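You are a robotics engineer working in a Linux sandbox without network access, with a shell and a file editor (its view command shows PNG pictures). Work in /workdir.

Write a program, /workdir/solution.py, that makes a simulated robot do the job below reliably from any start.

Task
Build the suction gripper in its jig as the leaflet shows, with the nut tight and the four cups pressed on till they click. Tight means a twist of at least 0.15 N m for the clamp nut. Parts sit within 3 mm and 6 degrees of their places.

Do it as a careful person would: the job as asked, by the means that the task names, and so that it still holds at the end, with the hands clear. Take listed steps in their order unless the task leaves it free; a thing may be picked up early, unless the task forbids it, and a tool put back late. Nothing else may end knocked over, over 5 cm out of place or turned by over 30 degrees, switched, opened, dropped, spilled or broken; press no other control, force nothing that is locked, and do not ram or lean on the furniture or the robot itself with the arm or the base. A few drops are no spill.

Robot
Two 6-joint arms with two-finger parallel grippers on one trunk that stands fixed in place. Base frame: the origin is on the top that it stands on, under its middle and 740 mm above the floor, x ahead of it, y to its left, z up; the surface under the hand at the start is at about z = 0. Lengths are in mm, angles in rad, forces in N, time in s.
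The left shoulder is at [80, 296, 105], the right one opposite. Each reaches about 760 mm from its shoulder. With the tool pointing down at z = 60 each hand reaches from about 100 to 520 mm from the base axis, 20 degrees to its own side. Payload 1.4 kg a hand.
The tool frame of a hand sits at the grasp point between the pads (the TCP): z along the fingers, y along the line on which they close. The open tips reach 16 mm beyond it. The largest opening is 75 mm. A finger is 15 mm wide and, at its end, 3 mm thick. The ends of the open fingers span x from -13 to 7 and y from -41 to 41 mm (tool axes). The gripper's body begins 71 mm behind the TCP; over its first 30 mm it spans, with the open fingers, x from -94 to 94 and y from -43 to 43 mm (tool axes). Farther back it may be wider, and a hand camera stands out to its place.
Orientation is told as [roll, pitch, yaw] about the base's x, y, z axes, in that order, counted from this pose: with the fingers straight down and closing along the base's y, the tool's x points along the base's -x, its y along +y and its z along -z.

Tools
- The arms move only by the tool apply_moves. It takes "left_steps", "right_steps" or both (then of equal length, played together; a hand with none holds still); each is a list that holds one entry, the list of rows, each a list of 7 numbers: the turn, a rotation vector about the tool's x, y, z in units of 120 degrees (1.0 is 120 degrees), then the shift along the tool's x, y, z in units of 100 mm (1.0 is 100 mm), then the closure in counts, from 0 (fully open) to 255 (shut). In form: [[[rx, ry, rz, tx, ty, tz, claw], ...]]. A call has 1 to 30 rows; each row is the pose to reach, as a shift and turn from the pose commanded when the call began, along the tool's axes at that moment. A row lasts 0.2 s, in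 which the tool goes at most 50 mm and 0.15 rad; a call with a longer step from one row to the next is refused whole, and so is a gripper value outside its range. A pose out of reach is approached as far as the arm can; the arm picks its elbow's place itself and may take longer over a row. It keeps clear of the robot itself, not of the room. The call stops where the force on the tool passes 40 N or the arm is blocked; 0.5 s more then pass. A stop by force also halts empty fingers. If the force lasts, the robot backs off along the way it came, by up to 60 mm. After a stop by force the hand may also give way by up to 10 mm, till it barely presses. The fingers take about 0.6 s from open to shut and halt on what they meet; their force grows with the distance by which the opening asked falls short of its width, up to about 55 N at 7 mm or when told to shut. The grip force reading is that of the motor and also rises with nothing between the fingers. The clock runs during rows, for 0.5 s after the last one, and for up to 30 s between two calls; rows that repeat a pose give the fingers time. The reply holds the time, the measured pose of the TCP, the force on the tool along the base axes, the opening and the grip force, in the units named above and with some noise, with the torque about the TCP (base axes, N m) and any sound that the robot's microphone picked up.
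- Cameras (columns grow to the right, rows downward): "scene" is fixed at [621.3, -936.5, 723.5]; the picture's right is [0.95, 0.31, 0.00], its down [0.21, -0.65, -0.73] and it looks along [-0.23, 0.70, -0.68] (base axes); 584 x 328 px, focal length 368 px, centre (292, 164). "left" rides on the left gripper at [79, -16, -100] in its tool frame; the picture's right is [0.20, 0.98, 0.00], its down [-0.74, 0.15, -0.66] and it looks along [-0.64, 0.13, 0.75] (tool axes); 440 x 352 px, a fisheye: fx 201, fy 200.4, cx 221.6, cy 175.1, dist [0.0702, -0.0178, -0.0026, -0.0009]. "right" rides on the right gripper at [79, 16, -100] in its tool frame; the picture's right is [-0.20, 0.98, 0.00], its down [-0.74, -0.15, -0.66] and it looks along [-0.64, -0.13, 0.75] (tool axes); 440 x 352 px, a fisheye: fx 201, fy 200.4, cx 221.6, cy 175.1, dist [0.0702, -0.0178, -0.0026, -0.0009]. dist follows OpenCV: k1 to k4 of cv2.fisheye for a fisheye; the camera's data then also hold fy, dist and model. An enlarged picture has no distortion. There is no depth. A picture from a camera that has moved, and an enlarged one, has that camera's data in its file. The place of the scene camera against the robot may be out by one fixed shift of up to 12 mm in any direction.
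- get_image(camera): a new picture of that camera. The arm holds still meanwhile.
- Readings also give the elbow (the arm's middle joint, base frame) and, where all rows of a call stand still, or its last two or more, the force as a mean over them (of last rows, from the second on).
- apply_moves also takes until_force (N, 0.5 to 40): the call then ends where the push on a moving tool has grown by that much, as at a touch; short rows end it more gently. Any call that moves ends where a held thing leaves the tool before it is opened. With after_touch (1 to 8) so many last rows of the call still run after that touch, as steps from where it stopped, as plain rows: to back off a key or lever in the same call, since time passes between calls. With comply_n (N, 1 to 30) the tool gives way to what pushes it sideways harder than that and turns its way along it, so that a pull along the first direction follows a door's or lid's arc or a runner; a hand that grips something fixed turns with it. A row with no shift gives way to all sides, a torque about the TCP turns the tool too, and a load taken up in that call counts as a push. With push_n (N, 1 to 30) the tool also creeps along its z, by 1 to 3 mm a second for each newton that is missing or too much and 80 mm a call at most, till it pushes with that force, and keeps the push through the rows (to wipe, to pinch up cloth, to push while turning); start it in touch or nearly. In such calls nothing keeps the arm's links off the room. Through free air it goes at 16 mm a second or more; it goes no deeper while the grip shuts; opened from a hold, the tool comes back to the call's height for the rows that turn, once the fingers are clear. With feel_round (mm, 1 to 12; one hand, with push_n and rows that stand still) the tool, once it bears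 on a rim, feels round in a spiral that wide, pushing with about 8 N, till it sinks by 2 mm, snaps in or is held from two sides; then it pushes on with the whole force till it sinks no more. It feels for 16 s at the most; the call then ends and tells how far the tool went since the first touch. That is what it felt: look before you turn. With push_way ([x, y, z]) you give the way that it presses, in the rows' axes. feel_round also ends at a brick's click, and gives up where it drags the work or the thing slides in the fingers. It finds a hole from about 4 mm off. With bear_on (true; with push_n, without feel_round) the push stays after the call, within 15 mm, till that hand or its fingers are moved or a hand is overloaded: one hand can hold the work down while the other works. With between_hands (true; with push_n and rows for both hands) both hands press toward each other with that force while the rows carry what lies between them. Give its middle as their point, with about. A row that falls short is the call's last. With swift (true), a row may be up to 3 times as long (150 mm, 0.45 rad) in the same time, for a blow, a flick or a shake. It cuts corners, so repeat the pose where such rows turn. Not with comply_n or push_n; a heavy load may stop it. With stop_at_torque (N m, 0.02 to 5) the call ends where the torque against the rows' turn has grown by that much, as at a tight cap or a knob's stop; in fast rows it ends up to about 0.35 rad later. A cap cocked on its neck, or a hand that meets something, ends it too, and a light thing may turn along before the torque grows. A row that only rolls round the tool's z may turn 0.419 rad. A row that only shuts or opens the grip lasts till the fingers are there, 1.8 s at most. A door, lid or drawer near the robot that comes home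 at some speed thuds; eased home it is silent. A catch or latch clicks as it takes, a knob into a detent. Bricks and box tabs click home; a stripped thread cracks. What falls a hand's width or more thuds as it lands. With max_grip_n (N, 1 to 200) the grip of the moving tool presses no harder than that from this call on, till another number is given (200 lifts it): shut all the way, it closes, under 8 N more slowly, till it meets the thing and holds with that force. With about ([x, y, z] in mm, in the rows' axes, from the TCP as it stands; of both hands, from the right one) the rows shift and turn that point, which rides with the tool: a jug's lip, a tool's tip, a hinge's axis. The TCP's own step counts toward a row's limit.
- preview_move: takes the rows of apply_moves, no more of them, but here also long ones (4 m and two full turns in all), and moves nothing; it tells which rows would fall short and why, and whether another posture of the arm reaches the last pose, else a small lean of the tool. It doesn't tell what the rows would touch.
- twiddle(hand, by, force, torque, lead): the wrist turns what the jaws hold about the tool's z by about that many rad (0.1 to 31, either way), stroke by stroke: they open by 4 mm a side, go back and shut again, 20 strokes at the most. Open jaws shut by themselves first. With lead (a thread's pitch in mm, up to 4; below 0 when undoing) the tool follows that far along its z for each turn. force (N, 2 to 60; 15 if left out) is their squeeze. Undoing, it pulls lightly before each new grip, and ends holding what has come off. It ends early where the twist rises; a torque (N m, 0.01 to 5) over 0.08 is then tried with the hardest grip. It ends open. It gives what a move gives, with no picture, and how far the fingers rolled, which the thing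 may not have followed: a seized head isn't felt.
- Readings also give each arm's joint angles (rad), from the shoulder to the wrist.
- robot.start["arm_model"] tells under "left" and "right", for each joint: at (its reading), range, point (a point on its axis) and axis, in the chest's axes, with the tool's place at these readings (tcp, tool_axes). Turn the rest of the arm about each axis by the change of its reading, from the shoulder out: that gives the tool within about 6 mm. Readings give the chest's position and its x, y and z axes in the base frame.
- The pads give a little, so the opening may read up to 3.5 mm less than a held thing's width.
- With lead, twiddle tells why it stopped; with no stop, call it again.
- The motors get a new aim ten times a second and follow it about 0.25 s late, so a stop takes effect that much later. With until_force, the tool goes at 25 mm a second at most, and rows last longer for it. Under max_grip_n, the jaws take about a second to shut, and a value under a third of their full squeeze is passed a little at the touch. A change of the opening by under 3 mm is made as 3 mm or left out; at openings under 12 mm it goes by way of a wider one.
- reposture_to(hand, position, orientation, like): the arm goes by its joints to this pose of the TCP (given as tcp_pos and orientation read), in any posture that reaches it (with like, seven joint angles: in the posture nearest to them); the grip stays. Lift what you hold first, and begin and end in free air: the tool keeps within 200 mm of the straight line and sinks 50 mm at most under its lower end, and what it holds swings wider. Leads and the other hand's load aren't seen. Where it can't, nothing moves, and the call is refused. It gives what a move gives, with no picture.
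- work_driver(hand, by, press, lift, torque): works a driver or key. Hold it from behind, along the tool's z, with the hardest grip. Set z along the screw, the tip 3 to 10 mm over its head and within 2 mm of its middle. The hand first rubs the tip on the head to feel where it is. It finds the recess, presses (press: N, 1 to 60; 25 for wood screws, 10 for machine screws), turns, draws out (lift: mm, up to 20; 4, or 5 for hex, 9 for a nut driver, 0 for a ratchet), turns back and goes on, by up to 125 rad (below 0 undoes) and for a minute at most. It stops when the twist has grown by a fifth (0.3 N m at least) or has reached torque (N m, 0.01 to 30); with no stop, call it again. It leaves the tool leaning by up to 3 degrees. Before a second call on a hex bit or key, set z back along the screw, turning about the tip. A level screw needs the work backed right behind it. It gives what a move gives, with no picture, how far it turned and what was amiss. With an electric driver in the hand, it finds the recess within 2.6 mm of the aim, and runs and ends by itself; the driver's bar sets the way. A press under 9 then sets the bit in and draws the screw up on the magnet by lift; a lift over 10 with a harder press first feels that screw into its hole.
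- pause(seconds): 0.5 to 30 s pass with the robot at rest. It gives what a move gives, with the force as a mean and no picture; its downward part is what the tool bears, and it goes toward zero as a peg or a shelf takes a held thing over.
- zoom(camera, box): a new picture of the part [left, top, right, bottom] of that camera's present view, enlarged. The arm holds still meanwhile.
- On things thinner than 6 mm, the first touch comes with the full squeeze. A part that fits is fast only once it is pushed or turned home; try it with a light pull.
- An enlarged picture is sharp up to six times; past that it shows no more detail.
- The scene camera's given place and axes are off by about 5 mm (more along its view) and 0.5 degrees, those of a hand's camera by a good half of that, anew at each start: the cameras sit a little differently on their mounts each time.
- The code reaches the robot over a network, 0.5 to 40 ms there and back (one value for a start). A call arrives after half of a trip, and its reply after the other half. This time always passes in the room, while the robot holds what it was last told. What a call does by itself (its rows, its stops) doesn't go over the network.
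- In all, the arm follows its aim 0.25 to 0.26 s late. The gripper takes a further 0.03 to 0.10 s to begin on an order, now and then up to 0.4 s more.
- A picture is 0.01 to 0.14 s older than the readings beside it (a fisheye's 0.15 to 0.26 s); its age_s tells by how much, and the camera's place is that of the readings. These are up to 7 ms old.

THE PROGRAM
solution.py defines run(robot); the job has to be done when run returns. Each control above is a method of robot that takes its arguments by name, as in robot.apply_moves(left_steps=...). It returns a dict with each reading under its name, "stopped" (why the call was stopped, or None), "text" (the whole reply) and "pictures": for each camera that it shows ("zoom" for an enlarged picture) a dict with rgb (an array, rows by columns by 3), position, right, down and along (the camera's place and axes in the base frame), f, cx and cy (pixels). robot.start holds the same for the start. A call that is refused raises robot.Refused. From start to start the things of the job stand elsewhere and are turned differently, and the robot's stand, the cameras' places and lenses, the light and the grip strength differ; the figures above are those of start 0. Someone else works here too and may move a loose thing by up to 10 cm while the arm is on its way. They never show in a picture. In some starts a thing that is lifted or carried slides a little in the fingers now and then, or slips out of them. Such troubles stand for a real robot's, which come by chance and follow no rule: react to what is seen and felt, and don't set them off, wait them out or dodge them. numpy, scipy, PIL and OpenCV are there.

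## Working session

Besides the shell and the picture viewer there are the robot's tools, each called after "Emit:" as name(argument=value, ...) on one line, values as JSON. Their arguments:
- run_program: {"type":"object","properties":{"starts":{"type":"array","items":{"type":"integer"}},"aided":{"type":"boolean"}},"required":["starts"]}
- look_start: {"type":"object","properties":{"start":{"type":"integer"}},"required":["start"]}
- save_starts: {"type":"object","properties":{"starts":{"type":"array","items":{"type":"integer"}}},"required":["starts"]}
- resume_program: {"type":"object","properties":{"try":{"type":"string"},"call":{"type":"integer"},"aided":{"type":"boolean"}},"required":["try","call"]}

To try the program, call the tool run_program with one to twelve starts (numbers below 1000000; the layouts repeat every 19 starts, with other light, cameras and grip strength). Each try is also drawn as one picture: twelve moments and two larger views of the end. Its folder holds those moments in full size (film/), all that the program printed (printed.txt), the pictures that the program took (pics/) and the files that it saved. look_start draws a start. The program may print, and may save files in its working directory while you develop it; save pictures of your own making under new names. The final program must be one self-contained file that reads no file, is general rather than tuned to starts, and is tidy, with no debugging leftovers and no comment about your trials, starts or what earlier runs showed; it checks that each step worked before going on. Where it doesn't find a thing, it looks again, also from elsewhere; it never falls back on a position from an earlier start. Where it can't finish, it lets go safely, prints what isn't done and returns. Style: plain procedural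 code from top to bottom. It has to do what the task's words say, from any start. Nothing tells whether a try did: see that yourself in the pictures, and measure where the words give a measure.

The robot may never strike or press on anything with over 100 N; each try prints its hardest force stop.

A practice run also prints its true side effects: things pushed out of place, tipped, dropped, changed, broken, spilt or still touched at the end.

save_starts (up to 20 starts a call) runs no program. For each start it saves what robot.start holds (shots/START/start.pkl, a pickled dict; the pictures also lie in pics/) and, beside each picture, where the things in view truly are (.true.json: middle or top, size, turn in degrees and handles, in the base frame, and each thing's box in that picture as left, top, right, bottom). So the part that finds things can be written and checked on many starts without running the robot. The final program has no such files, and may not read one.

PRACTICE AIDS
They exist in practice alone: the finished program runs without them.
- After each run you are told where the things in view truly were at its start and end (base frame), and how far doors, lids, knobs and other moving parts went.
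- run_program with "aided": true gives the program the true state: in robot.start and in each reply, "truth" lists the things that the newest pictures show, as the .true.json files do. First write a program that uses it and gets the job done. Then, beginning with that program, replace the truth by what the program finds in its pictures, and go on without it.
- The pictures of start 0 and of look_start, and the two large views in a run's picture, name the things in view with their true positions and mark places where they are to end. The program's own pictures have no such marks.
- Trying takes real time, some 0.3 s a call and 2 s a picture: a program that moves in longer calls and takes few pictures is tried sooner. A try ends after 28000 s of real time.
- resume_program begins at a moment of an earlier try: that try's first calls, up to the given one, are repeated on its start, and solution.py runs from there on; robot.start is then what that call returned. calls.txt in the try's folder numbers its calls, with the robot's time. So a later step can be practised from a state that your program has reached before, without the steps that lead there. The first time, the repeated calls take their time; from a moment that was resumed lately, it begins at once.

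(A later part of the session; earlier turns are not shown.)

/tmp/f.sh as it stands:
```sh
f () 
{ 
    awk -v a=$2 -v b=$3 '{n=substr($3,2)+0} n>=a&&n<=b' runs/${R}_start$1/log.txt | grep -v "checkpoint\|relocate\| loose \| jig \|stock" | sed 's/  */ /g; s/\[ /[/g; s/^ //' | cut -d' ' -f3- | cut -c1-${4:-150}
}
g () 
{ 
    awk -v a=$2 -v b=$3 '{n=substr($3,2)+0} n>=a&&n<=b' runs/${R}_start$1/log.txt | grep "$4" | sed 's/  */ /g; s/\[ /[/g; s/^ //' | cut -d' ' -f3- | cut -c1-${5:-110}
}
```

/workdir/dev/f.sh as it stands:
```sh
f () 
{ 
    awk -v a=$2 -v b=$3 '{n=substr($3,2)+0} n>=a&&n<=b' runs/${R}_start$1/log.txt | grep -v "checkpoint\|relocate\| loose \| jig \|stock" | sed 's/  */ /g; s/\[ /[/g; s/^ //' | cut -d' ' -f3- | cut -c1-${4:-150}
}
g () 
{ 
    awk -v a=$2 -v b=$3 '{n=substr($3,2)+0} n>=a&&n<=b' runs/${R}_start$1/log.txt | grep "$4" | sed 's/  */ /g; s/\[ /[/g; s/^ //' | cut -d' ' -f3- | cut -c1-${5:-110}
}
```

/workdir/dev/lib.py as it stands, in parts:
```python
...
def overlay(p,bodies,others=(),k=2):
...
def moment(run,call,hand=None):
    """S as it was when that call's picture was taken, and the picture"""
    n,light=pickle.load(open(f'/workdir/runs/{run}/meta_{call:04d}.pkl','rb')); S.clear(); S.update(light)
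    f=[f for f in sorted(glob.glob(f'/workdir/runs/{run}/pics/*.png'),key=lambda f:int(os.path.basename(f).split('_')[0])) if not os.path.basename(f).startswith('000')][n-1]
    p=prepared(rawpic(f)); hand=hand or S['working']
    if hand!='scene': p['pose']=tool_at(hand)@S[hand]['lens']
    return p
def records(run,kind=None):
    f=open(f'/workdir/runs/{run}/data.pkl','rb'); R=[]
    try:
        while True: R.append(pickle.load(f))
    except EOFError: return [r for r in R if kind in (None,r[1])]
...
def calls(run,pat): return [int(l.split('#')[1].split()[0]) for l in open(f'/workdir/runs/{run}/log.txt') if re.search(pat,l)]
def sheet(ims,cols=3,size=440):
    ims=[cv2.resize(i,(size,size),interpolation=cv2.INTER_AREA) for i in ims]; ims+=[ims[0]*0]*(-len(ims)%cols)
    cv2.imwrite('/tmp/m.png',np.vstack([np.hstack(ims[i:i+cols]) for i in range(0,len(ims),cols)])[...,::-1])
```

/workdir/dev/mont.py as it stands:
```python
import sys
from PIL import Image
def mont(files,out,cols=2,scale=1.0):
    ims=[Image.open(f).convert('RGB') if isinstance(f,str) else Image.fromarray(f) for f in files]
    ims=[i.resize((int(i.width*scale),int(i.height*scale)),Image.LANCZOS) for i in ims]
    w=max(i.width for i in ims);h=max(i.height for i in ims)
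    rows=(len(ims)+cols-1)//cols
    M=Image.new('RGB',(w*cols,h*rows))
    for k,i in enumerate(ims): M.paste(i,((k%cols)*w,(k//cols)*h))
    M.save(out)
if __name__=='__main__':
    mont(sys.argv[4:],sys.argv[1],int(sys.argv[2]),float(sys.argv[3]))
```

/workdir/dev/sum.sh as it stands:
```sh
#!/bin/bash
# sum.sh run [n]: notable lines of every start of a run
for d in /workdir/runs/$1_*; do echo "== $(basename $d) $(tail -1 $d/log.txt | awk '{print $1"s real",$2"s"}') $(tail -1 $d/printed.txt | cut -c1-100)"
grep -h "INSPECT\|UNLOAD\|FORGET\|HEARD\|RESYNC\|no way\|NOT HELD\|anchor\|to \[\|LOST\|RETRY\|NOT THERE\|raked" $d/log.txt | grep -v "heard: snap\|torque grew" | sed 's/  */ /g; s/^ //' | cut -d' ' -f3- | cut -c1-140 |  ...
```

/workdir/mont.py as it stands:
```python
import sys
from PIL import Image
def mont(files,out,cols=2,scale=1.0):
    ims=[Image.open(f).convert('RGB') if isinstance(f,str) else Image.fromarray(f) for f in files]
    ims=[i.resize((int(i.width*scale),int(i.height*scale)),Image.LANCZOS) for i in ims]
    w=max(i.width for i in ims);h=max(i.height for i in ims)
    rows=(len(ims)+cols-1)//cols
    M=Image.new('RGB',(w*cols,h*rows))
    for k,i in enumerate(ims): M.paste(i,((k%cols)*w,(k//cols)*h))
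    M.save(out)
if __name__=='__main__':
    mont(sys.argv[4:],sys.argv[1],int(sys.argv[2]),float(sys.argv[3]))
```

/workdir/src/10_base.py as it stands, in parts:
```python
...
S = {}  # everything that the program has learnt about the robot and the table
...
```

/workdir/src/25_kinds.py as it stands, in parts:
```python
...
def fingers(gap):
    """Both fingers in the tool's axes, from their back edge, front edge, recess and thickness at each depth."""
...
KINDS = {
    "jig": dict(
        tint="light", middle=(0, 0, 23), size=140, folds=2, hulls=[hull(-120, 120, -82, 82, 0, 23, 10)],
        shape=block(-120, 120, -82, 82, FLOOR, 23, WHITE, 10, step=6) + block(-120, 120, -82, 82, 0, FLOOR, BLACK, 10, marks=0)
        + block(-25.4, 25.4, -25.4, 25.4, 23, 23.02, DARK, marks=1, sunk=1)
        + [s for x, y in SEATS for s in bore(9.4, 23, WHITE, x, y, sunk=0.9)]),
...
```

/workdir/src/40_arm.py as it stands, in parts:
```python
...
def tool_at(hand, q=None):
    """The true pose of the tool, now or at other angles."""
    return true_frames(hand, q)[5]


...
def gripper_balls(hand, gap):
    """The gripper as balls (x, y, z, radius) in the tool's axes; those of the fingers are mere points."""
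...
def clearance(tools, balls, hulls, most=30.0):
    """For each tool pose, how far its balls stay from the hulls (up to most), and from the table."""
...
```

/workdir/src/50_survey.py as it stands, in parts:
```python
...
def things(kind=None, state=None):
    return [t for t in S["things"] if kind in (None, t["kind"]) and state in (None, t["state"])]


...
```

```bash
cd /workdir; bash dev/sum.sh 041 14 | cut -c1-130; source dev/f.sh; R=041; f 206 715 804 120 | grep -v "settle\|miss\|search\|close-up" | head -40
```

```text
== 041_start198 1386s real 1428s The gripper is built.
#269 plan short arm [ 597.22 -195.16] right cost 8.2 tilt 12 to [243.42 -26.79]
#470 NOT HELD 0.0
#477 FORGET spring [189.95 42.97 -0.15]
#483 HEARD right hand out of reach, approached as far as the arm can: row 6 (row 6: the arm would meet the robot's body; short by 
#483 RESYNC None [ -5.61 -14.11 -22.47 27.01 -24.67 -11.03]
#485 HEARD right hand out of reach, approached as far as the arm can: row 3 (row 3: the arm would meet the robot's body; short by 
#485 RESYNC None [-11.99 -24.21 -26.06 38.25 -36.61 -19.82]
#487 HEARD right hand out of reach, approached as far as the arm can: row 3 (row 3: the arm would meet the robot's body; short by 
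#487 RESYNC None [-14.65 -31.61 -23.77 32.96 -36.34 -26.52]
#489 HEARD right hand out of reach, approached as far as the arm can: row 3 (row 3: the arm would meet the robot's body; short by 
#489 RESYNC None [-15.53 -32.3 -23.73 33.2 -36.3 -30.56]
#491 HEARD right hand out of reach, approached as far as the arm can: row 1 (row 1: the arm would meet the robot's body; short by 
#491 RESYNC None [ -0.46 -22.75 -0.96 1.09 0.6 -0.45]
#660 plan cup [ 673.74 -536.56] right cost 5.7 tilt 52 to [283.88 106.55]
== 041_start202 1511s real 1532s The gripper is built.
#62 anchor [ 3.38 -21.99 0. 0. 0. -27.19] [ 357.13 -122.79 0. ]
#266 RETRY stem
#315 plan short arm [ 583.86 -110.88] left cost 11.4 tilt 48 to [ 245.05 -289.1 ]
#390 plan nut [ 690.81 -415.03] right cost 7.1 tilt 45 to [ 409.24 -556.23]
#584 plan spring [315.02 263.04] left cost 5.4 tilt 12 to [229.66 127.71]
#703 plan cup [ 742.97 -290.41] right cost 9.1 tilt 58 to [ 507.34 -428.45]
== 041_start205 1519s real 1731s The gripper is built.
#114 RETRY hub
#141 plan stem [138.82 359.88] left cost 9.3 tilt 12 to [301.26 491.89]
#368 plan ejector [ 402.9 -184.39] right cost 6.3 tilt 12 to [141.03 4.65]
#785 UNLOAD cup 28.4
== 041_start206 1522s real 1616s Not done: these parts are not in place: cup
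#266 plan short arm [ 723.12 -573.23] left cost inf tilt 0 to [184.4 -21.65]
#270 FORGET short arm [ 726.09 -571.82 1.37]
#272 plan short arm [ 724.11 -576.02] left cost inf tilt 0 to [135.83 23.13]
#280 raked [-97.96 51.01 -8.24] [ 2.2 -2.6 0.1]
#282 plan short arm [ 682.07 -569.31] left cost inf tilt 0 to [139.24 13.17]
#290 raked [-92.99 47.01 5.73] [-0.2 0.5 2.5]
#292 plan short arm [ 605.5 -551.84] right cost 7.4 tilt 35 to [348.25 51.81]
#364 plan nut [ 595.82 -189.5 ] right cost 5.8 tilt 24 to [164.51 45.35]
#476 RESYNC None [ 4.09 -3.07 3.31 -0.27 1.07 -81.32]
#580 FORGET cup [ 435.95 -455.97 0. ]
#728 FORGET cup [ 410.43 -436.23 0.3 ]
#733 FORGET cup [ 410.33 -434.89 0.32]
#750 FORGET cup [ 410.92 -434.21 0.2 ]
#758 FORGET cup [ 410.27 -434.54 0.28]
#725 add cup [410.66 -437.12 0. ] -2.712035509935212e-07
#725 plan cup [410.66 -437.12] right cost 0.2 tilt 12 to None
#728 FORGET cup [410.43 -436.23 0.3 ]
#730 add cup [409.18 -435.87 0. ] -1.7385120333439516e-06
#730 plan cup [409.18 -435.87] right cost 0.2 tilt 12 to None
#733 FORGET cup [410.33 -434.89 0.32]
#747 add cup [410.53 -433.99 0. ] -1.7667630238056753e-06
#747 plan cup [410.53 -433.99] right cost 0.2 tilt 12 to None
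#750 FORGET cup [410.92 -434.21 0.2 ]
#755 add cup [411.64 -437.13 0. ] -4.229877187532914e-07
#755 plan cup [411.64 -437.13] right cost 0.2 tilt 12 to None
#758 FORGET cup [410.27 -434.54 0.28]
#760 add cup [417.01 -433.55 0. ] 5.615981830751914e-07
#760 plan cup [417.01 -433.55] right cost 0.2 tilt 12 to None
#763 FORGET cup [410.68 -435.11 -0. ]
#768 add cup [408.56 -432.23 0. ] -1.5077767735458869e-07
#768 plan cup [408.56 -432.23] right cost 0.2 tilt 12 to None
#771 FORGET cup [410.93 -433.69 0.33]
#773 add cup [412.16 -433.16 0. ] -5.061256105592204e-07
#773 plan cup [412.16 -433.16] right cost 0.2 tilt 12 to None
#776 FORGET cup [410.65 -434.98 0.11]
#778 add cup [410.08 -433.17 0. ] 2.7035141949601984e-07
#778 plan cup [410.08 -433.17] right cost 0.2 tilt 12 to None
#781 FORGET cup [410.49 -434.62 0.1 ]
#795 add cup [409.1 -434.47 0. ] 1.55670726681755e-07
#795 plan cup [409.1 -434.47] right cost 0.2 tilt 12 to None
#798 FORGET cup [410.29 -435.42 0.31]
#800 add cup [411.06 -438.44 0. ] 1.7903518882510978e-07
#800 plan cup [411.06 -438.44] right cost 0.2 tilt 12 to None
#803 FORGET cup [411.1 -434.97 0.09]
```

```bash
cd /workdir && source dev/f.sh; R=041; g 206 0 582 "cup" 130 | grep -v "stock\|search" | tail -12; ls runs/041_start206/v05[78]* runs/041_start206/v072*;  python3 dev/mont.py /tmp/m.png 4 0.8 runs/041_start206/v0579* runs/041_start206/v0580* runs/041_start206/v0728* runs/041_start198/v046*spring* runs/041_start198/v047*spring*; g 198 455 500 "spring\|closed\|settle" 120 | grep -v stock
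```

```text
#343 close-up cup 0.32 [414.21 -435.42]
#343 lost cup []
#366 relocate cup 0.89 1.0 [1.26 -0.48 0.07] -0.0 138
#577 checkpoint before 13 cup
#577 plan cup [435.95 -455.97] right cost 0.2 tilt 12 to None
#579 relocate cup 0.32 0.1 [-14.46 14.82 0.03] 0.0 178
#580 close-up cup 0.37 [414.72 -435.68]
#580 lost cup []
#580 FORGET cup [435.95 -455.97 0. ]
#580 plan cup [555.16 -418.66] right cost 0.7 tilt 24 to None
#582 relocate cup 0.9 1.0 [-0.14 -1.88 0.83] 0.0 137
#582 relocate cup 0.89 1.0 [0.46 -1.74 0.1 ] -0.0 137
runs/041_start206/v0570_aim_spring.jpg
runs/041_start206/v0577_inspect_spring.jpg
runs/041_start206/v0579_cup.jpg
runs/041_start206/v0583_cup.jpg
runs/041_start206/v0583_measure_cup.jpg
runs/041_start206/v0728_cup.jpg
#455 SLID spring 0.44 0.71 [-0.05 -0.14 -0.2 0.08 1.12 0.04]
#462 inspect spring 0.8 [-0.16 0.14 0.26 -0.42 -0.4 0.19]
#462 checkpoint before 10 spring
#462 plan spring [188.49 44.65] right cost 2.0 tilt 12 to None
#464 relocate spring 0.4 0.65 [0.59 -1.71 0.45] -0.654 207
#465 relocate spring 0.43 1.26 [0.37 0.18 -0.13] 0.708 1244
#465 measure spring 0.78 [0.5 -0.15 1. ] z -0.15
#468 settle [0.4] [2.48 3.37 2.06 2.6 10.02 2.42]
#470 closed 0.0 [1.31 0.19 1.88 3.06 1.98 -1.71] [1.42 -0. 1.96 -0.22 2.1 -1.05]
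#472 plan spring [189.95 42.97] right cost 2.5 tilt 12 to None
#474 relocate spring 0.03 0.07 [7.92 7.71 0.61] 1.696 202
#475 close-up spring 0.18 [178.55 116.91]
#476 close-up spring 0.18 [170.24 116.65]
#477 close-up spring 0.13 [241.79 146.94]
#477 lost spring []
#477 FORGET spring [189.95 42.97 -0.15]
#477 plan spring [7.24 84.02] right cost 5.5 tilt 0 to None
#479 relocate spring 0.39 0.36 [3.07 -3.36 -0.73] -0.279 218
#480 relocate spring 0.37 0.63 [0.5 -0.37 0.48] 0.516 1294
#480 measure spring 0.78 [-0.07 0.18 0.35] z -0.18
#490 settle [2.6, 2.4, 2.4, 2.5] [14.46 20. 20. -20. 20. 20. ]
#493 closed 14.4 [-0.31 -0.34 8.42 12.3 15.39 5.55] [-0.22 0. 8.42 0.04 15.58 5.61]
#494 checkpoint held springTraceback (most recent call last):
  File "/workdir/dev/mont.py", line 12, in <module>
    mont(sys.argv[4:],sys.argv[1],int(sys.argv[2]),float(sys.argv[3]))
    ~~~~^^^^^^^^^^^^^^^^^^^^^^^^^^^^^^^^^^^^^^^^^^^^^^^^^^^^^^^^^^^^^^
  File "/workdir/dev/mont.py", line 4, in mont
    ims=[Image.open(f).convert('RGB') if isinstance(f,str) else Image.fromarray(f) for f in files]
         ~~~~~~~~~~^^^
    fp = builtins.open(filename, "rb")
FileNotFoundError: [Errno 2] No such file or directory: 'runs/041_start206/v0580*'
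```

View /tmp/m.png

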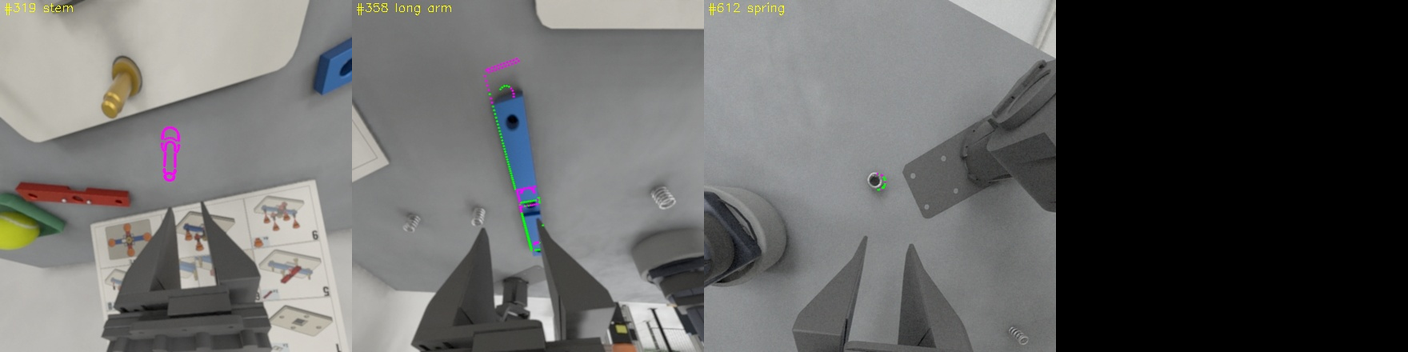

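```bash
cd /workdir && source dev/f.sh; R=041; f 205 745 790 120 | grep -v "settle\|miss\|hover" | head -30; grep -h "closed" runs/04[01]_*/log.txt | awk '$5>25 && $5<42 {printf "%s ", $5}'; a=(runs/041_start205/v07[5678]*aim_cup.jpg); python3 dev/mont.py /tmp/m.png 4 0.8 runs/041_start206/v0579* runs/041_start206/v0728* ${a[1]} ${a[-1]}
```

```text
#751 in hand 0.91 [0.27 0.11 0.08 0.21 -0.33 0.01] 667
#757 in hand 0.92 [0.3 0.11 0.09 0.18 -0.08 0.02] 667
#763 in hand 0.91 [0.32 0.1 0.09 0.15 -0.21 0.02] 667
#764 sunk [-0.61 0.66 3.98 19.42 4.1 -1.7 ] [-1.7 -0.1 -0.8]
#765 down [0.04 0.29 2.15 -4.84 -6.21 -0.82] [0.3 -0.8 4.6]
#767 HEARD heard: snap
#771 inspect cup 0.99 [-0.08 0.06 0.09 2.47 3.16 1.77]
#771 plan cup [234.95 -212.12] left cost 1.6 tilt 24 to None
#775 measure cup 1.0 [-0.08 0.16 0.2 ] z 1.51
#784 closed 28.4 [0.55 0.79 1.98 3.35 4.9 -2.23] [0.67 -0. 2.24 -0.3 5.2 -0.68]
#785 UNLOAD cup 28.4
#788 SLID cup 0.28 0.51 [0.86 -0.65 -0.41 -67.74 -10.64 -0.41]
#788 in hand 0.51 [0.86 -0.65 -0.41 -67.74 -10.64 -0.41] 529
#790 put [-1.07 -2.38 0.44 -5.16 8.43 -0.14]
28.7 28.9 28.1 28.5 28.3 28.3 27.1 28.1 28.3 28.3 28.3 28.3 29.0 29.3 29.0 29.6 28.7 28.7 28.2 28.2 27.8 27.8 27.2 27.1 29.0 29.2 29.8 27.1 27.0 28.4 28.7 27.7 28.4 28.4 28.7 28.4 27.3 28.5 28.8 28.1 27.7 27.7 28.4 28.4 26.9 28.6 28.8 29.2 29.4 29.2 29.7 28.8 28.2 28.8 28.2 28.4 28.4 27.3 27.0 28.5 28.2 28.2 
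```

View /tmp/m.png

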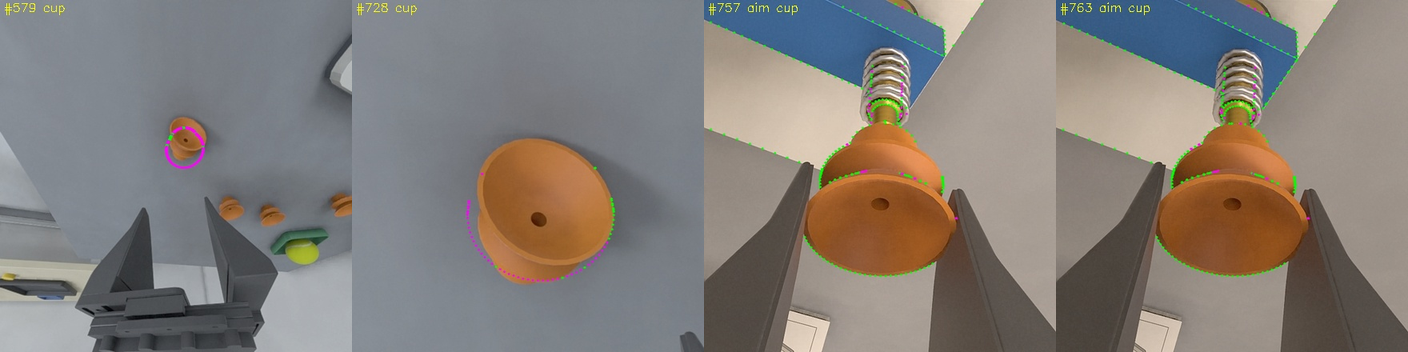

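```bash
cd /workdir && cat > /tmp/t1.py <<'E'
exec(open('/workdir/dev/lib.py').read())
print([(r[0],r[6]) for r in records('041_start205','send') if 778<=r[0]<=792 or 738<=r[0]<=770])
run='041_start206'; moment(run,274); print([(t['pose'][:2,3].round()) for t in things('cup')])
for r in records(run,'send'):
    if 272<=r[0]<=292: print(r[0],clearance(tool_at(r[2],r[3]),gripper_balls(r[2],0),[(t['pose']@T,a,b) for t in things('cup') for T,a,b in KINDS['cup']['hulls']])[0].min().round(),end='; ')
E
python3 /tmp/t1.py
```

```text
[(738, 37.6), (739, 29.2), (740, 28.2), (741, 28.2), (742, 28.2), (743, 28.2), (745, 38.0), (746, 38.0), (747, 38.0), (748, 38.0), (749, 38.0), (750, 38.0), (752, 38.0), (753, 38.0), (754, 38.0), (755, 38.0), (756, 38.0), (758, 38.0), (759, 38.0), (760, 38.0), (761, 38.0), (762, 38.0), (764, 38.0), (765, 38.0), (766, 38.0), (767, 38.0), (768, 49.2), (769, 49.2), (778, 57.2), (779, 57.2), (780, 57.2), (781, 37.2), (782, 29.2), (783, 28.4), (784, 28.4), (785, 28.4), (786, 28.4), (787, 28.4), (789, 28.4), (790, 28.4), (791, 49.6), (792, 49.6)]
[array([ 651., -235.]), array([ 615., -355.]), array([ 436., -456.]), array([ 555., -419.])]
273 30.0; 276 30.0; 277 30.0; 278 30.0; 279 30.0; 280 11.0; 281 14.0; 283 30.0; 286 30.0; 287 30.0; 288 30.0; 289 30.0; 290 -14.0; 291 -3.0; 
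```

```bash
cd /workdir && sed -n '742,747p' runs/041_start205/calls.txt | tr '\n' ';'; source dev/f.sh; R=041; g 205 742 747 . 100; cat > /tmp/t1.py <<'E'
exec(open('/workdir/dev/lib.py').read())
p=moment('041_start205',788); h=S['working']; t=tool_at(h)
sheet([overlay(p,[(fingers(S[h]['gap']),t),(KINDS['cup']['shape'],t@S[h]['grip'])])],1,520)
for run in ('041_start205','041_start202','041_start198'):
    R=records(run,'send'); 
    for c in calls(run,'closed 2[789]\.'):
        print(run[-3:],c,[r[6] for r in R if c<=r[0]<=c+7])
E
python3 /tmp/t1.py
```

```text
742 1550.6 s apply_moves;743 1555.9 s apply_moves;744 1555.9 s zoom;745 1560.0 s apply_moves;746 1562.6 s apply_moves;747 1565.1 s apply_moves;#742 checkpoint held cup
#744 loose 0.39 [0.5 -0.7 -0.2 -6.48 7.92 -1.34]
#744 in hand 0.1 [0.03 0.01 0.04 0.02 -0.02 -0. ] 667
#744 jig 0.95 145 [0.96 0.69 0.46 -0.52 -0.57 1.8 ] [0.26 0.13 0.42]
#744 miss 4.36
205 429 [28.8, 28.8, 28.8, 28.8, 28.8, 28.8, 28.8]
205 670 [28.2, 28.2, 28.2, 37.8, 38.0, 38.0, 38.0]
205 697 [28.8, 28.8, 28.8, 38.0, 38.2, 38.2, 38.4]
205 741 [28.2, 28.2, 28.2, 38.0, 38.0, 38.0, 38.0]
205 784 [28.4, 28.4, 28.4, 28.4, 28.4, 28.4, 49.6]
205 805 [28.4, 28.4, 28.4, 37.6, 38.2, 38.2, 38.2]
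202 415 [28.6, 28.6, 28.6, 28.6, 28.6, 28.6]
202 636 [28.8, 28.8, 28.8, 37.8, 38.0, 38.0]
202 663 [29.2, 29.2, 29.2, 38.3, 38.3, 38.3]
202 689 [29.4, 29.4, 29.4, 38.5, 38.6, 38.6]
202 713 [29.2, 29.2, 29.2, 29.2, 29.2, 49.2, 49.2]
202 731 [29.7, 29.7, 29.7, 38.1, 38.3, 38.3, 38.3]
198 346 [28.8, 28.8, 28.8, 28.8, 28.8, 28.8, 28.8]
198 575 [28.1, 27.7, 27.7, 37.4, 37.8, 37.8]
198 603 [27.7, 27.7, 27.7, 37.1, 37.4, 37.4, 37.4]
198 639 [27.7, 27.7, 27.7, 37.4, 37.8, 37.8, 37.8]
198 671 [28.4, 28.4, 28.4, 28.4, 28.4, 28.4, 48.6]
198 692 [28.4, 28.4, 28.4, 37.4, 38.2, 38.2, 38.2]/tmp/t1.py:6: SyntaxWarning: invalid escape sequence '\.'
  for c in calls(run,'closed 2[789]\.'):
```

View /tmp/m.png

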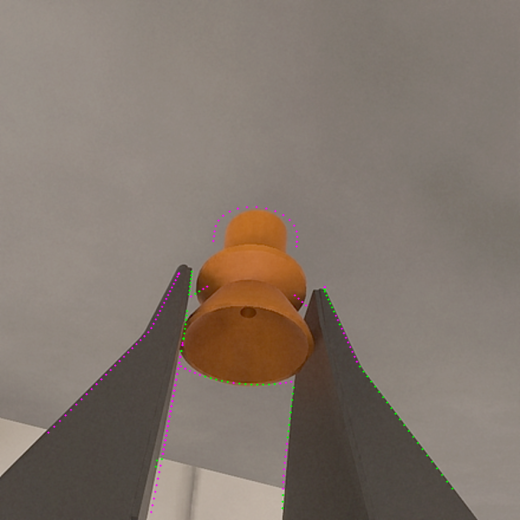

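```bash
cd /workdir && grep -n "on_table\|rest_of\|yaw_of" src/*.py | grep -v "# dev" | cut -c1-170
```

```text
src/10_base.py:58:def yaw_of(T):
src/35_find.py:122:                T, share = settle_on_table(picture, kind, T, hiding, 0.08 * about["size"] + 2, sureness)
src/35_find.py:131:def settle_on_table(picture, kind, T, hiding, reach, sureness, thorough=False):
src/50_survey.py:26:def on_table(T):
src/50_survey.py:28:    return upright(T[0, 3], T[1, 3], yaw_of(T))
src/50_survey.py:33:    spin, folds = yaw_of(inv(T) @ like), KINDS[kind]["folds"]
src/50_survey.py:118:        jig = on_table(shift(0.5 * (at_height(picture, pixels(picture, seen[:3, 3]), 0) - seen[:3, 3])) @ seen)
src/50_survey.py:159:                P, share = settle_on_table(picture, "leaflet", T @ shift(0, nudge), hiding, 25, 2)
src/50_survey.py:164:        add_thing("leaflet", on_table(T), "fixed")
src/50_survey.py:166:        add_thing("wall", upright(T[0, 3], T[1, 3], yaw_of(along)) @ shift(0, 110), "fixed")
src/50_survey.py:310:    T, share = settle_on_table(picture, kind, T, hiding, 0.03 * KINDS[kind]["size"] + 2.5, 1.0, thorough=True)
src/50_survey.py:323:            _, share, T = refit(peek(camera, corners_of(kind, T), 25), kind, on_table(T), bodies(camera, but), 10)
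src/50_survey.py:326:            poses.append(on_table(T))
src/60_plan.py:121:    taking = {hand: effort(hand, on_table(thing["pose"]) @ tools, wide_gap(kind), hulls[hand])
src/70_handle.py:13:def rest_of(T):
src/70_handle.py:21:    standing, share, T = refit(picture, kind, on_table(thing["pose"]), hiding, reach)
src/70_handle.py:38:        leaflet["pose"] = on_table(T)
src/70_handle.py:70:    T, share, _, _ = fit_pose([picture], KINDS[kind]["shape"], on_table(thing["pose"]) if rough else thing["pose"],
src/70_handle.py:81:        thing["pose"] = shift(0, 0, np.clip(T[2, 3], -3, 3)) @ on_table(T)
src/70_handle.py:114:    if norm(T[:2, 3] - (known @ grasp)[:2, 3]) > 25 or effort(hand, on_table(thing["pose"]) @ grasp, gap, surroundings(hand, [thing])) == np.inf:
src/70_handle.py:151:    cost = effort(hand, on_table(thing["pose"]) @ tools, 0, hulls) + np.abs(roll) + tilt
src/70_handle.py:206:    let_go(hand, "loose", on_table(tool_at(hand) @ arm["grip"]))
src/75_fasten.py:44:        path, heading, before = circle(hand, seat, height + 0.5, PITCH * 4 / (2 * np.pi)), yaw_of(tool_at(hand)), len(S["heard"])
src/75_fasten.py:46:        height = max(height - PITCH * ((heading - yaw_of(tool_at(hand)) + 0.3) % (2 * np.pi) - 0.3) / (2 * np.pi), 0)
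```

```bash
cd /workdir; ls; wc -l src/*; cat src/10_base.py src/20_shapes.py src/25_kinds.py
```

```text
build.py
dev
mont.py
pics
runs
shots
solution.py
src
start0
   134 src/10_base.py
    72 src/20_shapes.py
    92 src/25_kinds.py
   204 src/30_vision.py
   141 src/35_find.py
   372 src/40_arm.py
   426 src/50_survey.py
   140 src/60_plan.py
   356 src/70_handle.py
    65 src/75_fasten.py
   104 src/80_job.py
  2106 total
import contextlib
import itertools
import re

import cv2
import numpy as np
from scipy import ndimage
from scipy.optimize import least_squares
from scipy.spatial.transform import Rotation

HANDS = ("left", "right")
S = {}  # everything that the program has learnt about the robot and the table


# ---------------------------------------------------------------- geometry

def shift(x, y=0.0, z=0.0):
    T = np.eye(4)
    T[:3, 3] = x if np.ndim(x) else (x, y, z)
    return T


def turn(axis, angle):
    """Rotation about axis 0, 1 or 2; angle may be an array."""
    angle = np.asarray(angle, float)
    T = np.zeros(angle.shape + (4, 4))
    i, j = (axis + 1) % 3, (axis + 2) % 3
    T[..., axis, axis] = T[..., 3, 3] = 1
    T[..., i, i] = T[..., j, j] = np.cos(angle)
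    T[..., j, i] = np.sin(angle)
    T[..., i, j] = -np.sin(angle)
    return T


def motion(v):
    """Pose from a shift (mm) and a rotation vector (rad)."""
    T = shift(v[:3])
    T[:3, :3] = cv2.Rodrigues(np.array(v[3:], float))[0]
    return T


def vector(T):
    return np.r_[T[:3, 3], Rotation.from_matrix(T[:3, :3]).as_rotvec()]


def inv(T):
    return np.linalg.inv(T)


def moved(T, points):
    return np.asarray(points, float) @ T[:3, :3].T + T[:3, 3]


def upright(x, y, yaw=0.0, z=0.0):
    return shift(x, y, z) @ turn(2, yaw)


def yaw_of(T):
    return np.arctan2(T[1, 0], T[0, 0])


def lean_of(T):
    return np.arccos(np.clip(T[2, 2], -1, 1))


def wrap(angle, period=2 * np.pi):
    return (angle + period / 2) % period - period / 2


def norm(v):
    return np.linalg.norm(v, axis=-1)


def unit(v):
    return v / (norm(v)[..., None] + 1e-12)


def between(A, B, part):
    """The pose that lies this part of the straight way from A to B."""
    return A @ motion(part * vector(inv(A) @ B))


# -------------------------------------------------------------- kinematics

DOWN = np.diag([-1.0, 1.0, -1.0, 1.0])
AXES = (2, 1, 1, 1, 0, 2)
LINKS = ((20, 0, 0), (0, 0, 264), (-60, 0, 245), (0, 0, 74), (0, 0, 0), (44, 0, 166.2))
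Q_LOW = np.array([-2.5, -1.5, 0.45, -1.50, -1.45, -1.99])
Q_HIGH = np.array([2.5, 2.0, 2.95, 1.50, 1.45, 1.99])


def link_frames(hand, q):
    """The frame at the far end of each link; the last one is the tool's."""
    q = np.asarray(q, float)
    T, frames = shift(S[hand]["base"]), []
    for j in range(6):
        T = T @ turn(AXES[j], q[..., j]) @ shift(*LINKS[j])
        frames.append(T)
    return frames


def forward(hand, q):
    return link_frames(hand, q)[-1]


def inverse(hand, T):
    """Joint angles for a tool pose, or for many; NaN where it is too far."""
    R = T[..., :3, :3]
    wrist = T[..., :3, 3] - R @ np.array(LINKS[5]) - S[hand]["base"]
    swing = np.arctan2(wrist[..., 1], wrist[..., 0])
    M = turn(2, -swing)[..., :3, :3] @ R
    pitch = np.arctan2(M[..., 0, 2], M[..., 2, 2]) % (2 * np.pi)
    r = np.hypot(wrist[..., 0], wrist[..., 1]) - LINKS[0][0] - LINKS[3][2] * np.sin(pitch)
    z = wrist[..., 2] - LINKS[3][2] * np.cos(pitch)
    upper, fore = LINKS[1][2], np.hypot(LINKS[2][0], LINKS[2][2])
    with np.errstate(invalid="ignore"):
        bend = np.arccos((r * r + z * z - upper ** 2 - fore ** 2) / (2 * upper * fore))
    shoulder = np.arctan2(r, z) - np.arctan2(fore * np.sin(bend), upper + fore * np.cos(bend))
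    elbow = bend + np.arctan2(-LINKS[2][0], LINKS[2][2])
    return np.stack([swing, shoulder, elbow, pitch - shoulder - elbow,
                     -np.arcsin(np.clip(M[..., 1, 2], -1, 1)),
                     np.arctan2(M[..., 1, 0], M[..., 1, 1])], -1)


def in_range(q, margin=0.0):
    return np.all((q >= Q_LOW + margin) & (q <= Q_HIGH - margin), axis=-1)


def jacobian(hand, q):
    """Shift (mm) and turn (rad) of the TCP in base axes for each rad of a joint."""
    frames = [shift(S[hand]["base"])] + link_frames(hand, q)
    axes = np.array([frames[j + 1][:3, AXES[j]] for j in range(6)])
    levers = np.array([frames[6][:3, 3] - frames[j][:3, 3] for j in range(6)])
    return np.vstack([np.cross(axes, levers).T, axes.T])


# ------------------------------------------------------------------ shapes
# A shape is a list of convex solids, each with the colour it has in soft light.

WHITE, TABLE, BLACK, STEEL = (165, 165, 158), (78, 80, 82), (30, 30, 31), (135, 136, 137)
BRASS, ORANGE, BLUE, RED = (115, 85, 20), (150, 72, 22), (15, 55, 115), (112, 16, 12)
FINGER, DARK, GREEN, LIME = (45, 45, 45), (60, 60, 60), (35, 85, 50), (125, 145, 15)


def solid(low, high, colour, frame=np.eye(4), step=2.5, marks=3, sunk=0.0, sharp=True):
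    """The solid between two anticlockwise rings of corners, with points along its edges.

    marks says which edges count: none (0), those of the lower ring (1), or all (3).
    sunk says how much lower they truly lie, as at the foot of a chamfer. Unless they are sharp, they show only in silhouette.
    """
    low, high = moved(frame, low), moved(frame, high)
    n = len(low)
    nxt = np.roll(np.arange(n), -1)
    sides = unit(np.cross(high[nxt] - low, high - low[nxt]))
    caps = [unit(np.cross(ring - ring.mean(0), ring[nxt] - ring.mean(0)).sum(0)) for ring in (low, high)]
    normals = np.vstack([sides, -caps[0], caps[1]])
    corners = np.vstack([low, high])
    edges = []
    for i in range(n):
        for a, b, face in ((low[i], low[nxt[i]], n), (high[i], high[nxt[i]], n + 1), (low[i], high[i], (i - 1) % n))[:marks]:
            count = max(1, round(norm(b - a) / step))
            edges += [np.r_[a + (b - a) * (k + 0.5) / count, unit(b - a), normals[i], normals[face], sunk]
                      for k in range(count)]
    middle = (corners.min(0) + corners.max(0)) / 2
    return dict(normals=normals, offsets=(corners @ normals.T).max(0), corners=corners, middle=middle,
                radius=norm(corners - middle).max(), colour=np.array(colour, float), sharp=sharp,
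                edges=np.array(edges).reshape(-1, 13))


def placed(shape, T):
    """A shape moved into other axes."""
    R = T[:3, :3].T
    return [dict(part, normals=part["normals"] @ R, offsets=part["offsets"] + part["normals"] @ R @ T[:3, 3],
                 corners=moved(T, part["corners"]), middle=moved(T, part["middle"]),
                 edges=np.c_[moved(T, part["edges"][:, :3]), (part["edges"][:, 3:12].reshape(-1, 3) @ R).reshape(-1, 9),
                             part["edges"][:, 12]])
            for part in shape]


def ring(radius, z, x=0.0, y=0.0, n=28):
    a = (np.arange(n) + 0.5) * 2 * np.pi / n
    return np.c_[x + radius * np.cos(a), y + radius * np.sin(a), np.full(n, float(z))]


def oblong(x0, x1, y0, y1, z, rounding=0.0):
    points = []
    for k, (x, y) in enumerate(((x1, y1), (x0, y1), (x0, y0), (x1, y0))):
        centre = np.array([x, y]) - rounding * np.sign([x - (x0 + x1) / 2, y - (y0 + y1) / 2])
        for a in (k + np.linspace(0, 1, 4 if rounding else 1)) * np.pi / 2:
            points.append([*(centre + rounding * np.array([np.cos(a), np.sin(a)])), z])
    return np.array(points)


def block(x0, x1, y0, y1, z0, z1, colour, rounding=0.0, **more):
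    return [solid(oblong(x0, x1, y0, y1, z0, rounding), oblong(x0, x1, y0, y1, z1, rounding), colour, **more)]


def turned(profile, colour, x=0.0, y=0.0, n=28, **more):
    """A round body from its (radius, height) profile."""
    return [solid(ring(r0, z0, x, y, n), ring(r1, z1, x, y, n), colour, **more)
            for (r0, z0), (r1, z1) in zip(profile, profile[1:]) if z1 > z0]


def bore(radius, z, colour, x=0.0, y=0.0, shade=0.4, sunk=0.0):
    """The mouth of a hole, as a dark disc."""
    return turned([(radius, z), (radius, z + 0.02)], shade * np.array(colour), x, y, n=20, marks=1, step=1.5, sunk=sunk)


def across(profile, colour, z, n=20):
    """A round body that lies along x at height z."""
    return turned(profile, colour, n=n, frame=shift(0, 0, z) @ turn(1, np.pi / 2))


def hull(x0, x1, y0, y1, z0, z1, rounding=0.0, frame=np.eye(4)):
    """A box with rounded upright edges, for keeping clear of: its pose, half sizes and rounding."""
    low, high = np.array([x0, y0, z0], float), np.array([x1, y1, z1], float)
    return frame @ shift((low + high) / 2), (high - low) / 2, rounding


def drum(radius, z0, z1, frame=np.eye(4)):
    return hull(-radius, radius, -radius, radius, z0, z1, radius, frame)


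def filled(hulls, margin=0.0):
    """Hulls as a shape that can hide other things."""
    return [s for T, (x, y, z), rounding in hulls
            for s in block(-x - margin, x + margin, -y - margin, y + margin, -z - margin, z + margin, FINGER,
                           0.9 * rounding, frame=T, marks=0)]


def fingers(gap):
    """Both fingers in the tool's axes, from their back edge, front edge, recess and thickness at each depth."""
    shape = []
    for side in (1, -1):
        cuts = [oblong(back, front, *sorted((side * (gap / 2 + recess), side * (gap / 2 + thick))), z)
                for z, back, front, recess, thick in FINGER_CUTS]
        shape += [solid(low, high, FINGER, step=1.5, marks=3 * (k < 3)) for k, (high, low) in enumerate(zip(cuts, cuts[1:]))]
    return shape + block(-94, 10, -70, 70, -101, -64, FINGER, marks=0)


FINGER_CUTS = ((16, 1, 5.5, 0, 1.5), (13.5, -7, 7, 0, 2), (-12, -28, 7, 0, 6.5), (-42, -45, 7, 1.8, 19), (-64, -58, 7, 2, 30))
SEATS = ((95, 0), (-95, 0), (0, 60), (0, -60))
FLOOR = 10.5  # height of the bottom of the jig's holes
SHEET = shift(0, -96, 0) @ turn(0, 1.082)  # the leaflet's face on its stand
COIL = np.array([[7 * np.cos(2 * np.pi * t), 7 * np.sin(2 * np.pi * t), 1 + 5.5 * np.clip(t, 0, 4)] for t in np.arange(-0.5, 5, 0.05)])
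MAST = shift(0, 0, 85) @ turn(1, -0.3)

# tint: the map in which a kind stands out; middle: a point well inside it; size: its radius seen from above;
# folds: how often it fits onto itself in one turn (0 for a round thing); rough: how blurred its outline is (mm).
KINDS = {
    "jig": dict(
        tint="light", middle=(0, 0, 23), size=140, folds=2, hulls=[hull(-120, 120, -82, 82, 0, 23, 10)],
        shape=block(-120, 120, -82, 82, FLOOR, 23, WHITE, 10, step=6) + block(-120, 120, -82, 82, 0, FLOOR, BLACK, 10, marks=0)
        + block(-25.4, 25.4, -25.4, 25.4, 23, 23.02, DARK, marks=1, sunk=1)
        + [s for x, y in SEATS for s in bore(9.4, 23, WHITE, x, y, sunk=0.9)]),
    "leaflet": dict(
        tint="busy", middle=(0, -26, 131), size=220, folds=1, hulls=[hull(-210, 210, 0, 300, -120, 0, frame=SHEET)],
        shape=block(-210, 210, 0, 297, -1, 0, WHITE, frame=SHEET, step=8)),
    "wall": dict(hulls=[hull(-2000, 2000, 0, 900, -800, 1500)], shape=[]),
    "tray": dict(
        tint="green", middle=(0, 0, 20), size=60, folds=4, rough=1.6, hulls=[hull(-52, 52, -52, 52, 0, 26, 14), drum(36, 0, 72)],
        shape=block(-47.7, 47.7, -47.7, 47.7, 0, 23, GREEN, 8, step=4, sharp=False)
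        + turned([(33.8 * np.sin(a), 35.3 - 33.8 * np.cos(a)) for a in np.linspace(0.9, 2.9, 6)], LIME, n=16, step=8, sharp=False)),
    "mast": dict(
        tint="light", middle=(0, 0, 30), size=55, folds=0,
        hulls=[drum(60, 0, 42), drum(45, 0, 110), drum(30, 0, 900, MAST)], shape=turned([(55, 0), (55, 38)], STEEL)),
    "hub": dict(
        tint="light", middle=(0, 0, 22), size=35, folds=4, hulls=[hull(-25, 25, -25, 25, 0, 22), drum(7, 0, 69)],
        shape=block(-24.9, 24.9, -24.9, 24.9, 0.4, 21.7, STEEL)
        + turned([(7, 21.7), (7, 57.5), (4.6, 58.4), (4, 58.4), (4, 67.7), (3, 69)], STEEL, step=1.5)),
    "stem": dict(
        tint="brass", middle=(0, 0, 16), size=9, folds=0, hulls=[drum(9, 0, 22), drum(5, 0, 71)],
        shape=turned([(8.2, 0), (9, 0.8), (9, 21.9), (5, 21.9), (5, 61.4), (4, 62.4), (4, 69.9), (2.9, 71)], BRASS, step=1.5)),
    "long arm": dict(
        tint="blue", middle=(0, 0, 12), size=110, folds=2, hulls=[hull(-110, 110, -12, 12, 0, 16)],
        shape=block(-110, -12.5, -12, 12, 0, 16, BLUE) + block(12.5, 110, -12, 12, 0, 16, BLUE)
        + block(-12.5, 12.5, -12, 12, 0, 8, BLUE) + bore(7.9, 8, BLUE) + bore(5.7, 16, BLUE, 95) + bore(5.7, 16, BLUE, -95)),
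    "short arm": dict(
        tint="red", middle=(0, 0, 12), size=76, folds=2, hulls=[hull(-12, 12, -75, 75, 0, 16), hull(-3, 3, -20, 20, 0, 22)],
        shape=block(-12, 12, -75, -12.5, 0, 16, RED) + block(-12, 12, 12.5, 75, 0, 16, RED)
        + block(-12, 12, -12.5, 12.5, 8, 16, RED) + bore(7.9, 16, RED) + bore(5.7, 16, RED, 0, 60) + bore(5.7, 16, RED, 0, -60)
        + [s for y in (17, -17) for s in turned([(2.5, 16), (2.5, 22)], STEEL, 0, y, n=10, marks=0)]),
    "ejector": dict(
        tint="dark", middle=(0, 0, 14), size=30, folds=1, hulls=[hull(-15, 15, -24, 24, 0, 22), hull(-29, 38, -8, 8, 3, 19)],
        shape=block(-14.9, 14.9, -24, 24, 0, 22, BLACK, 3) + across([(5, 15), (5, 17)], STEEL, 11)
        + across([(7, 17), (8, 18), (8, 36.9), (7, 37.9)], WHITE, 11)
        + across([(5.5, -26), (5.5, -15)], BRASS, 11) + across([(5.5, -29), (5.5, -26)], BLUE, 11)
        + bore(7.5, 22, BLACK) + bore(3, 22, BLACK, 0, 17) + bore(3, 22, BLACK, 0, -17)),
    "nut": dict(
        tint="brass", middle=(0, 0, 12), size=15, folds=0, rough=1.3, hulls=[drum(15, 0, 18)],
        shape=turned([(8.3, 0), (8.3, 5), (15.05, 5), (15.05, 17), (14.1, 18)], BRASS, step=1.5) + bore(4.3, 18, BRASS, sunk=0.7)),
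    "spring": dict(
        tint="busy", middle=(0, 0, 12), size=8, folds=0, rough=1.0, hulls=[drum(8, 0, 24)],
        shape=turned([(7.8, 0.5), (7.8, 23.3)], STEEL, step=1.5) + bore(6, 23.3, STEEL, shade=0.6)),
    "cup": dict(
        tint="orange", middle=(0, 0, 22), size=20, folds=0, hulls=[drum(20, 10, 31), drum(10, 0, 31)],
        shape=turned([(10, 0), (10, 10), (17, 14.6), (17, 15.2), (11.3, 20), (20, 30), (20, 30.8)], ORANGE, step=1.5, sharp=False)),
}
```

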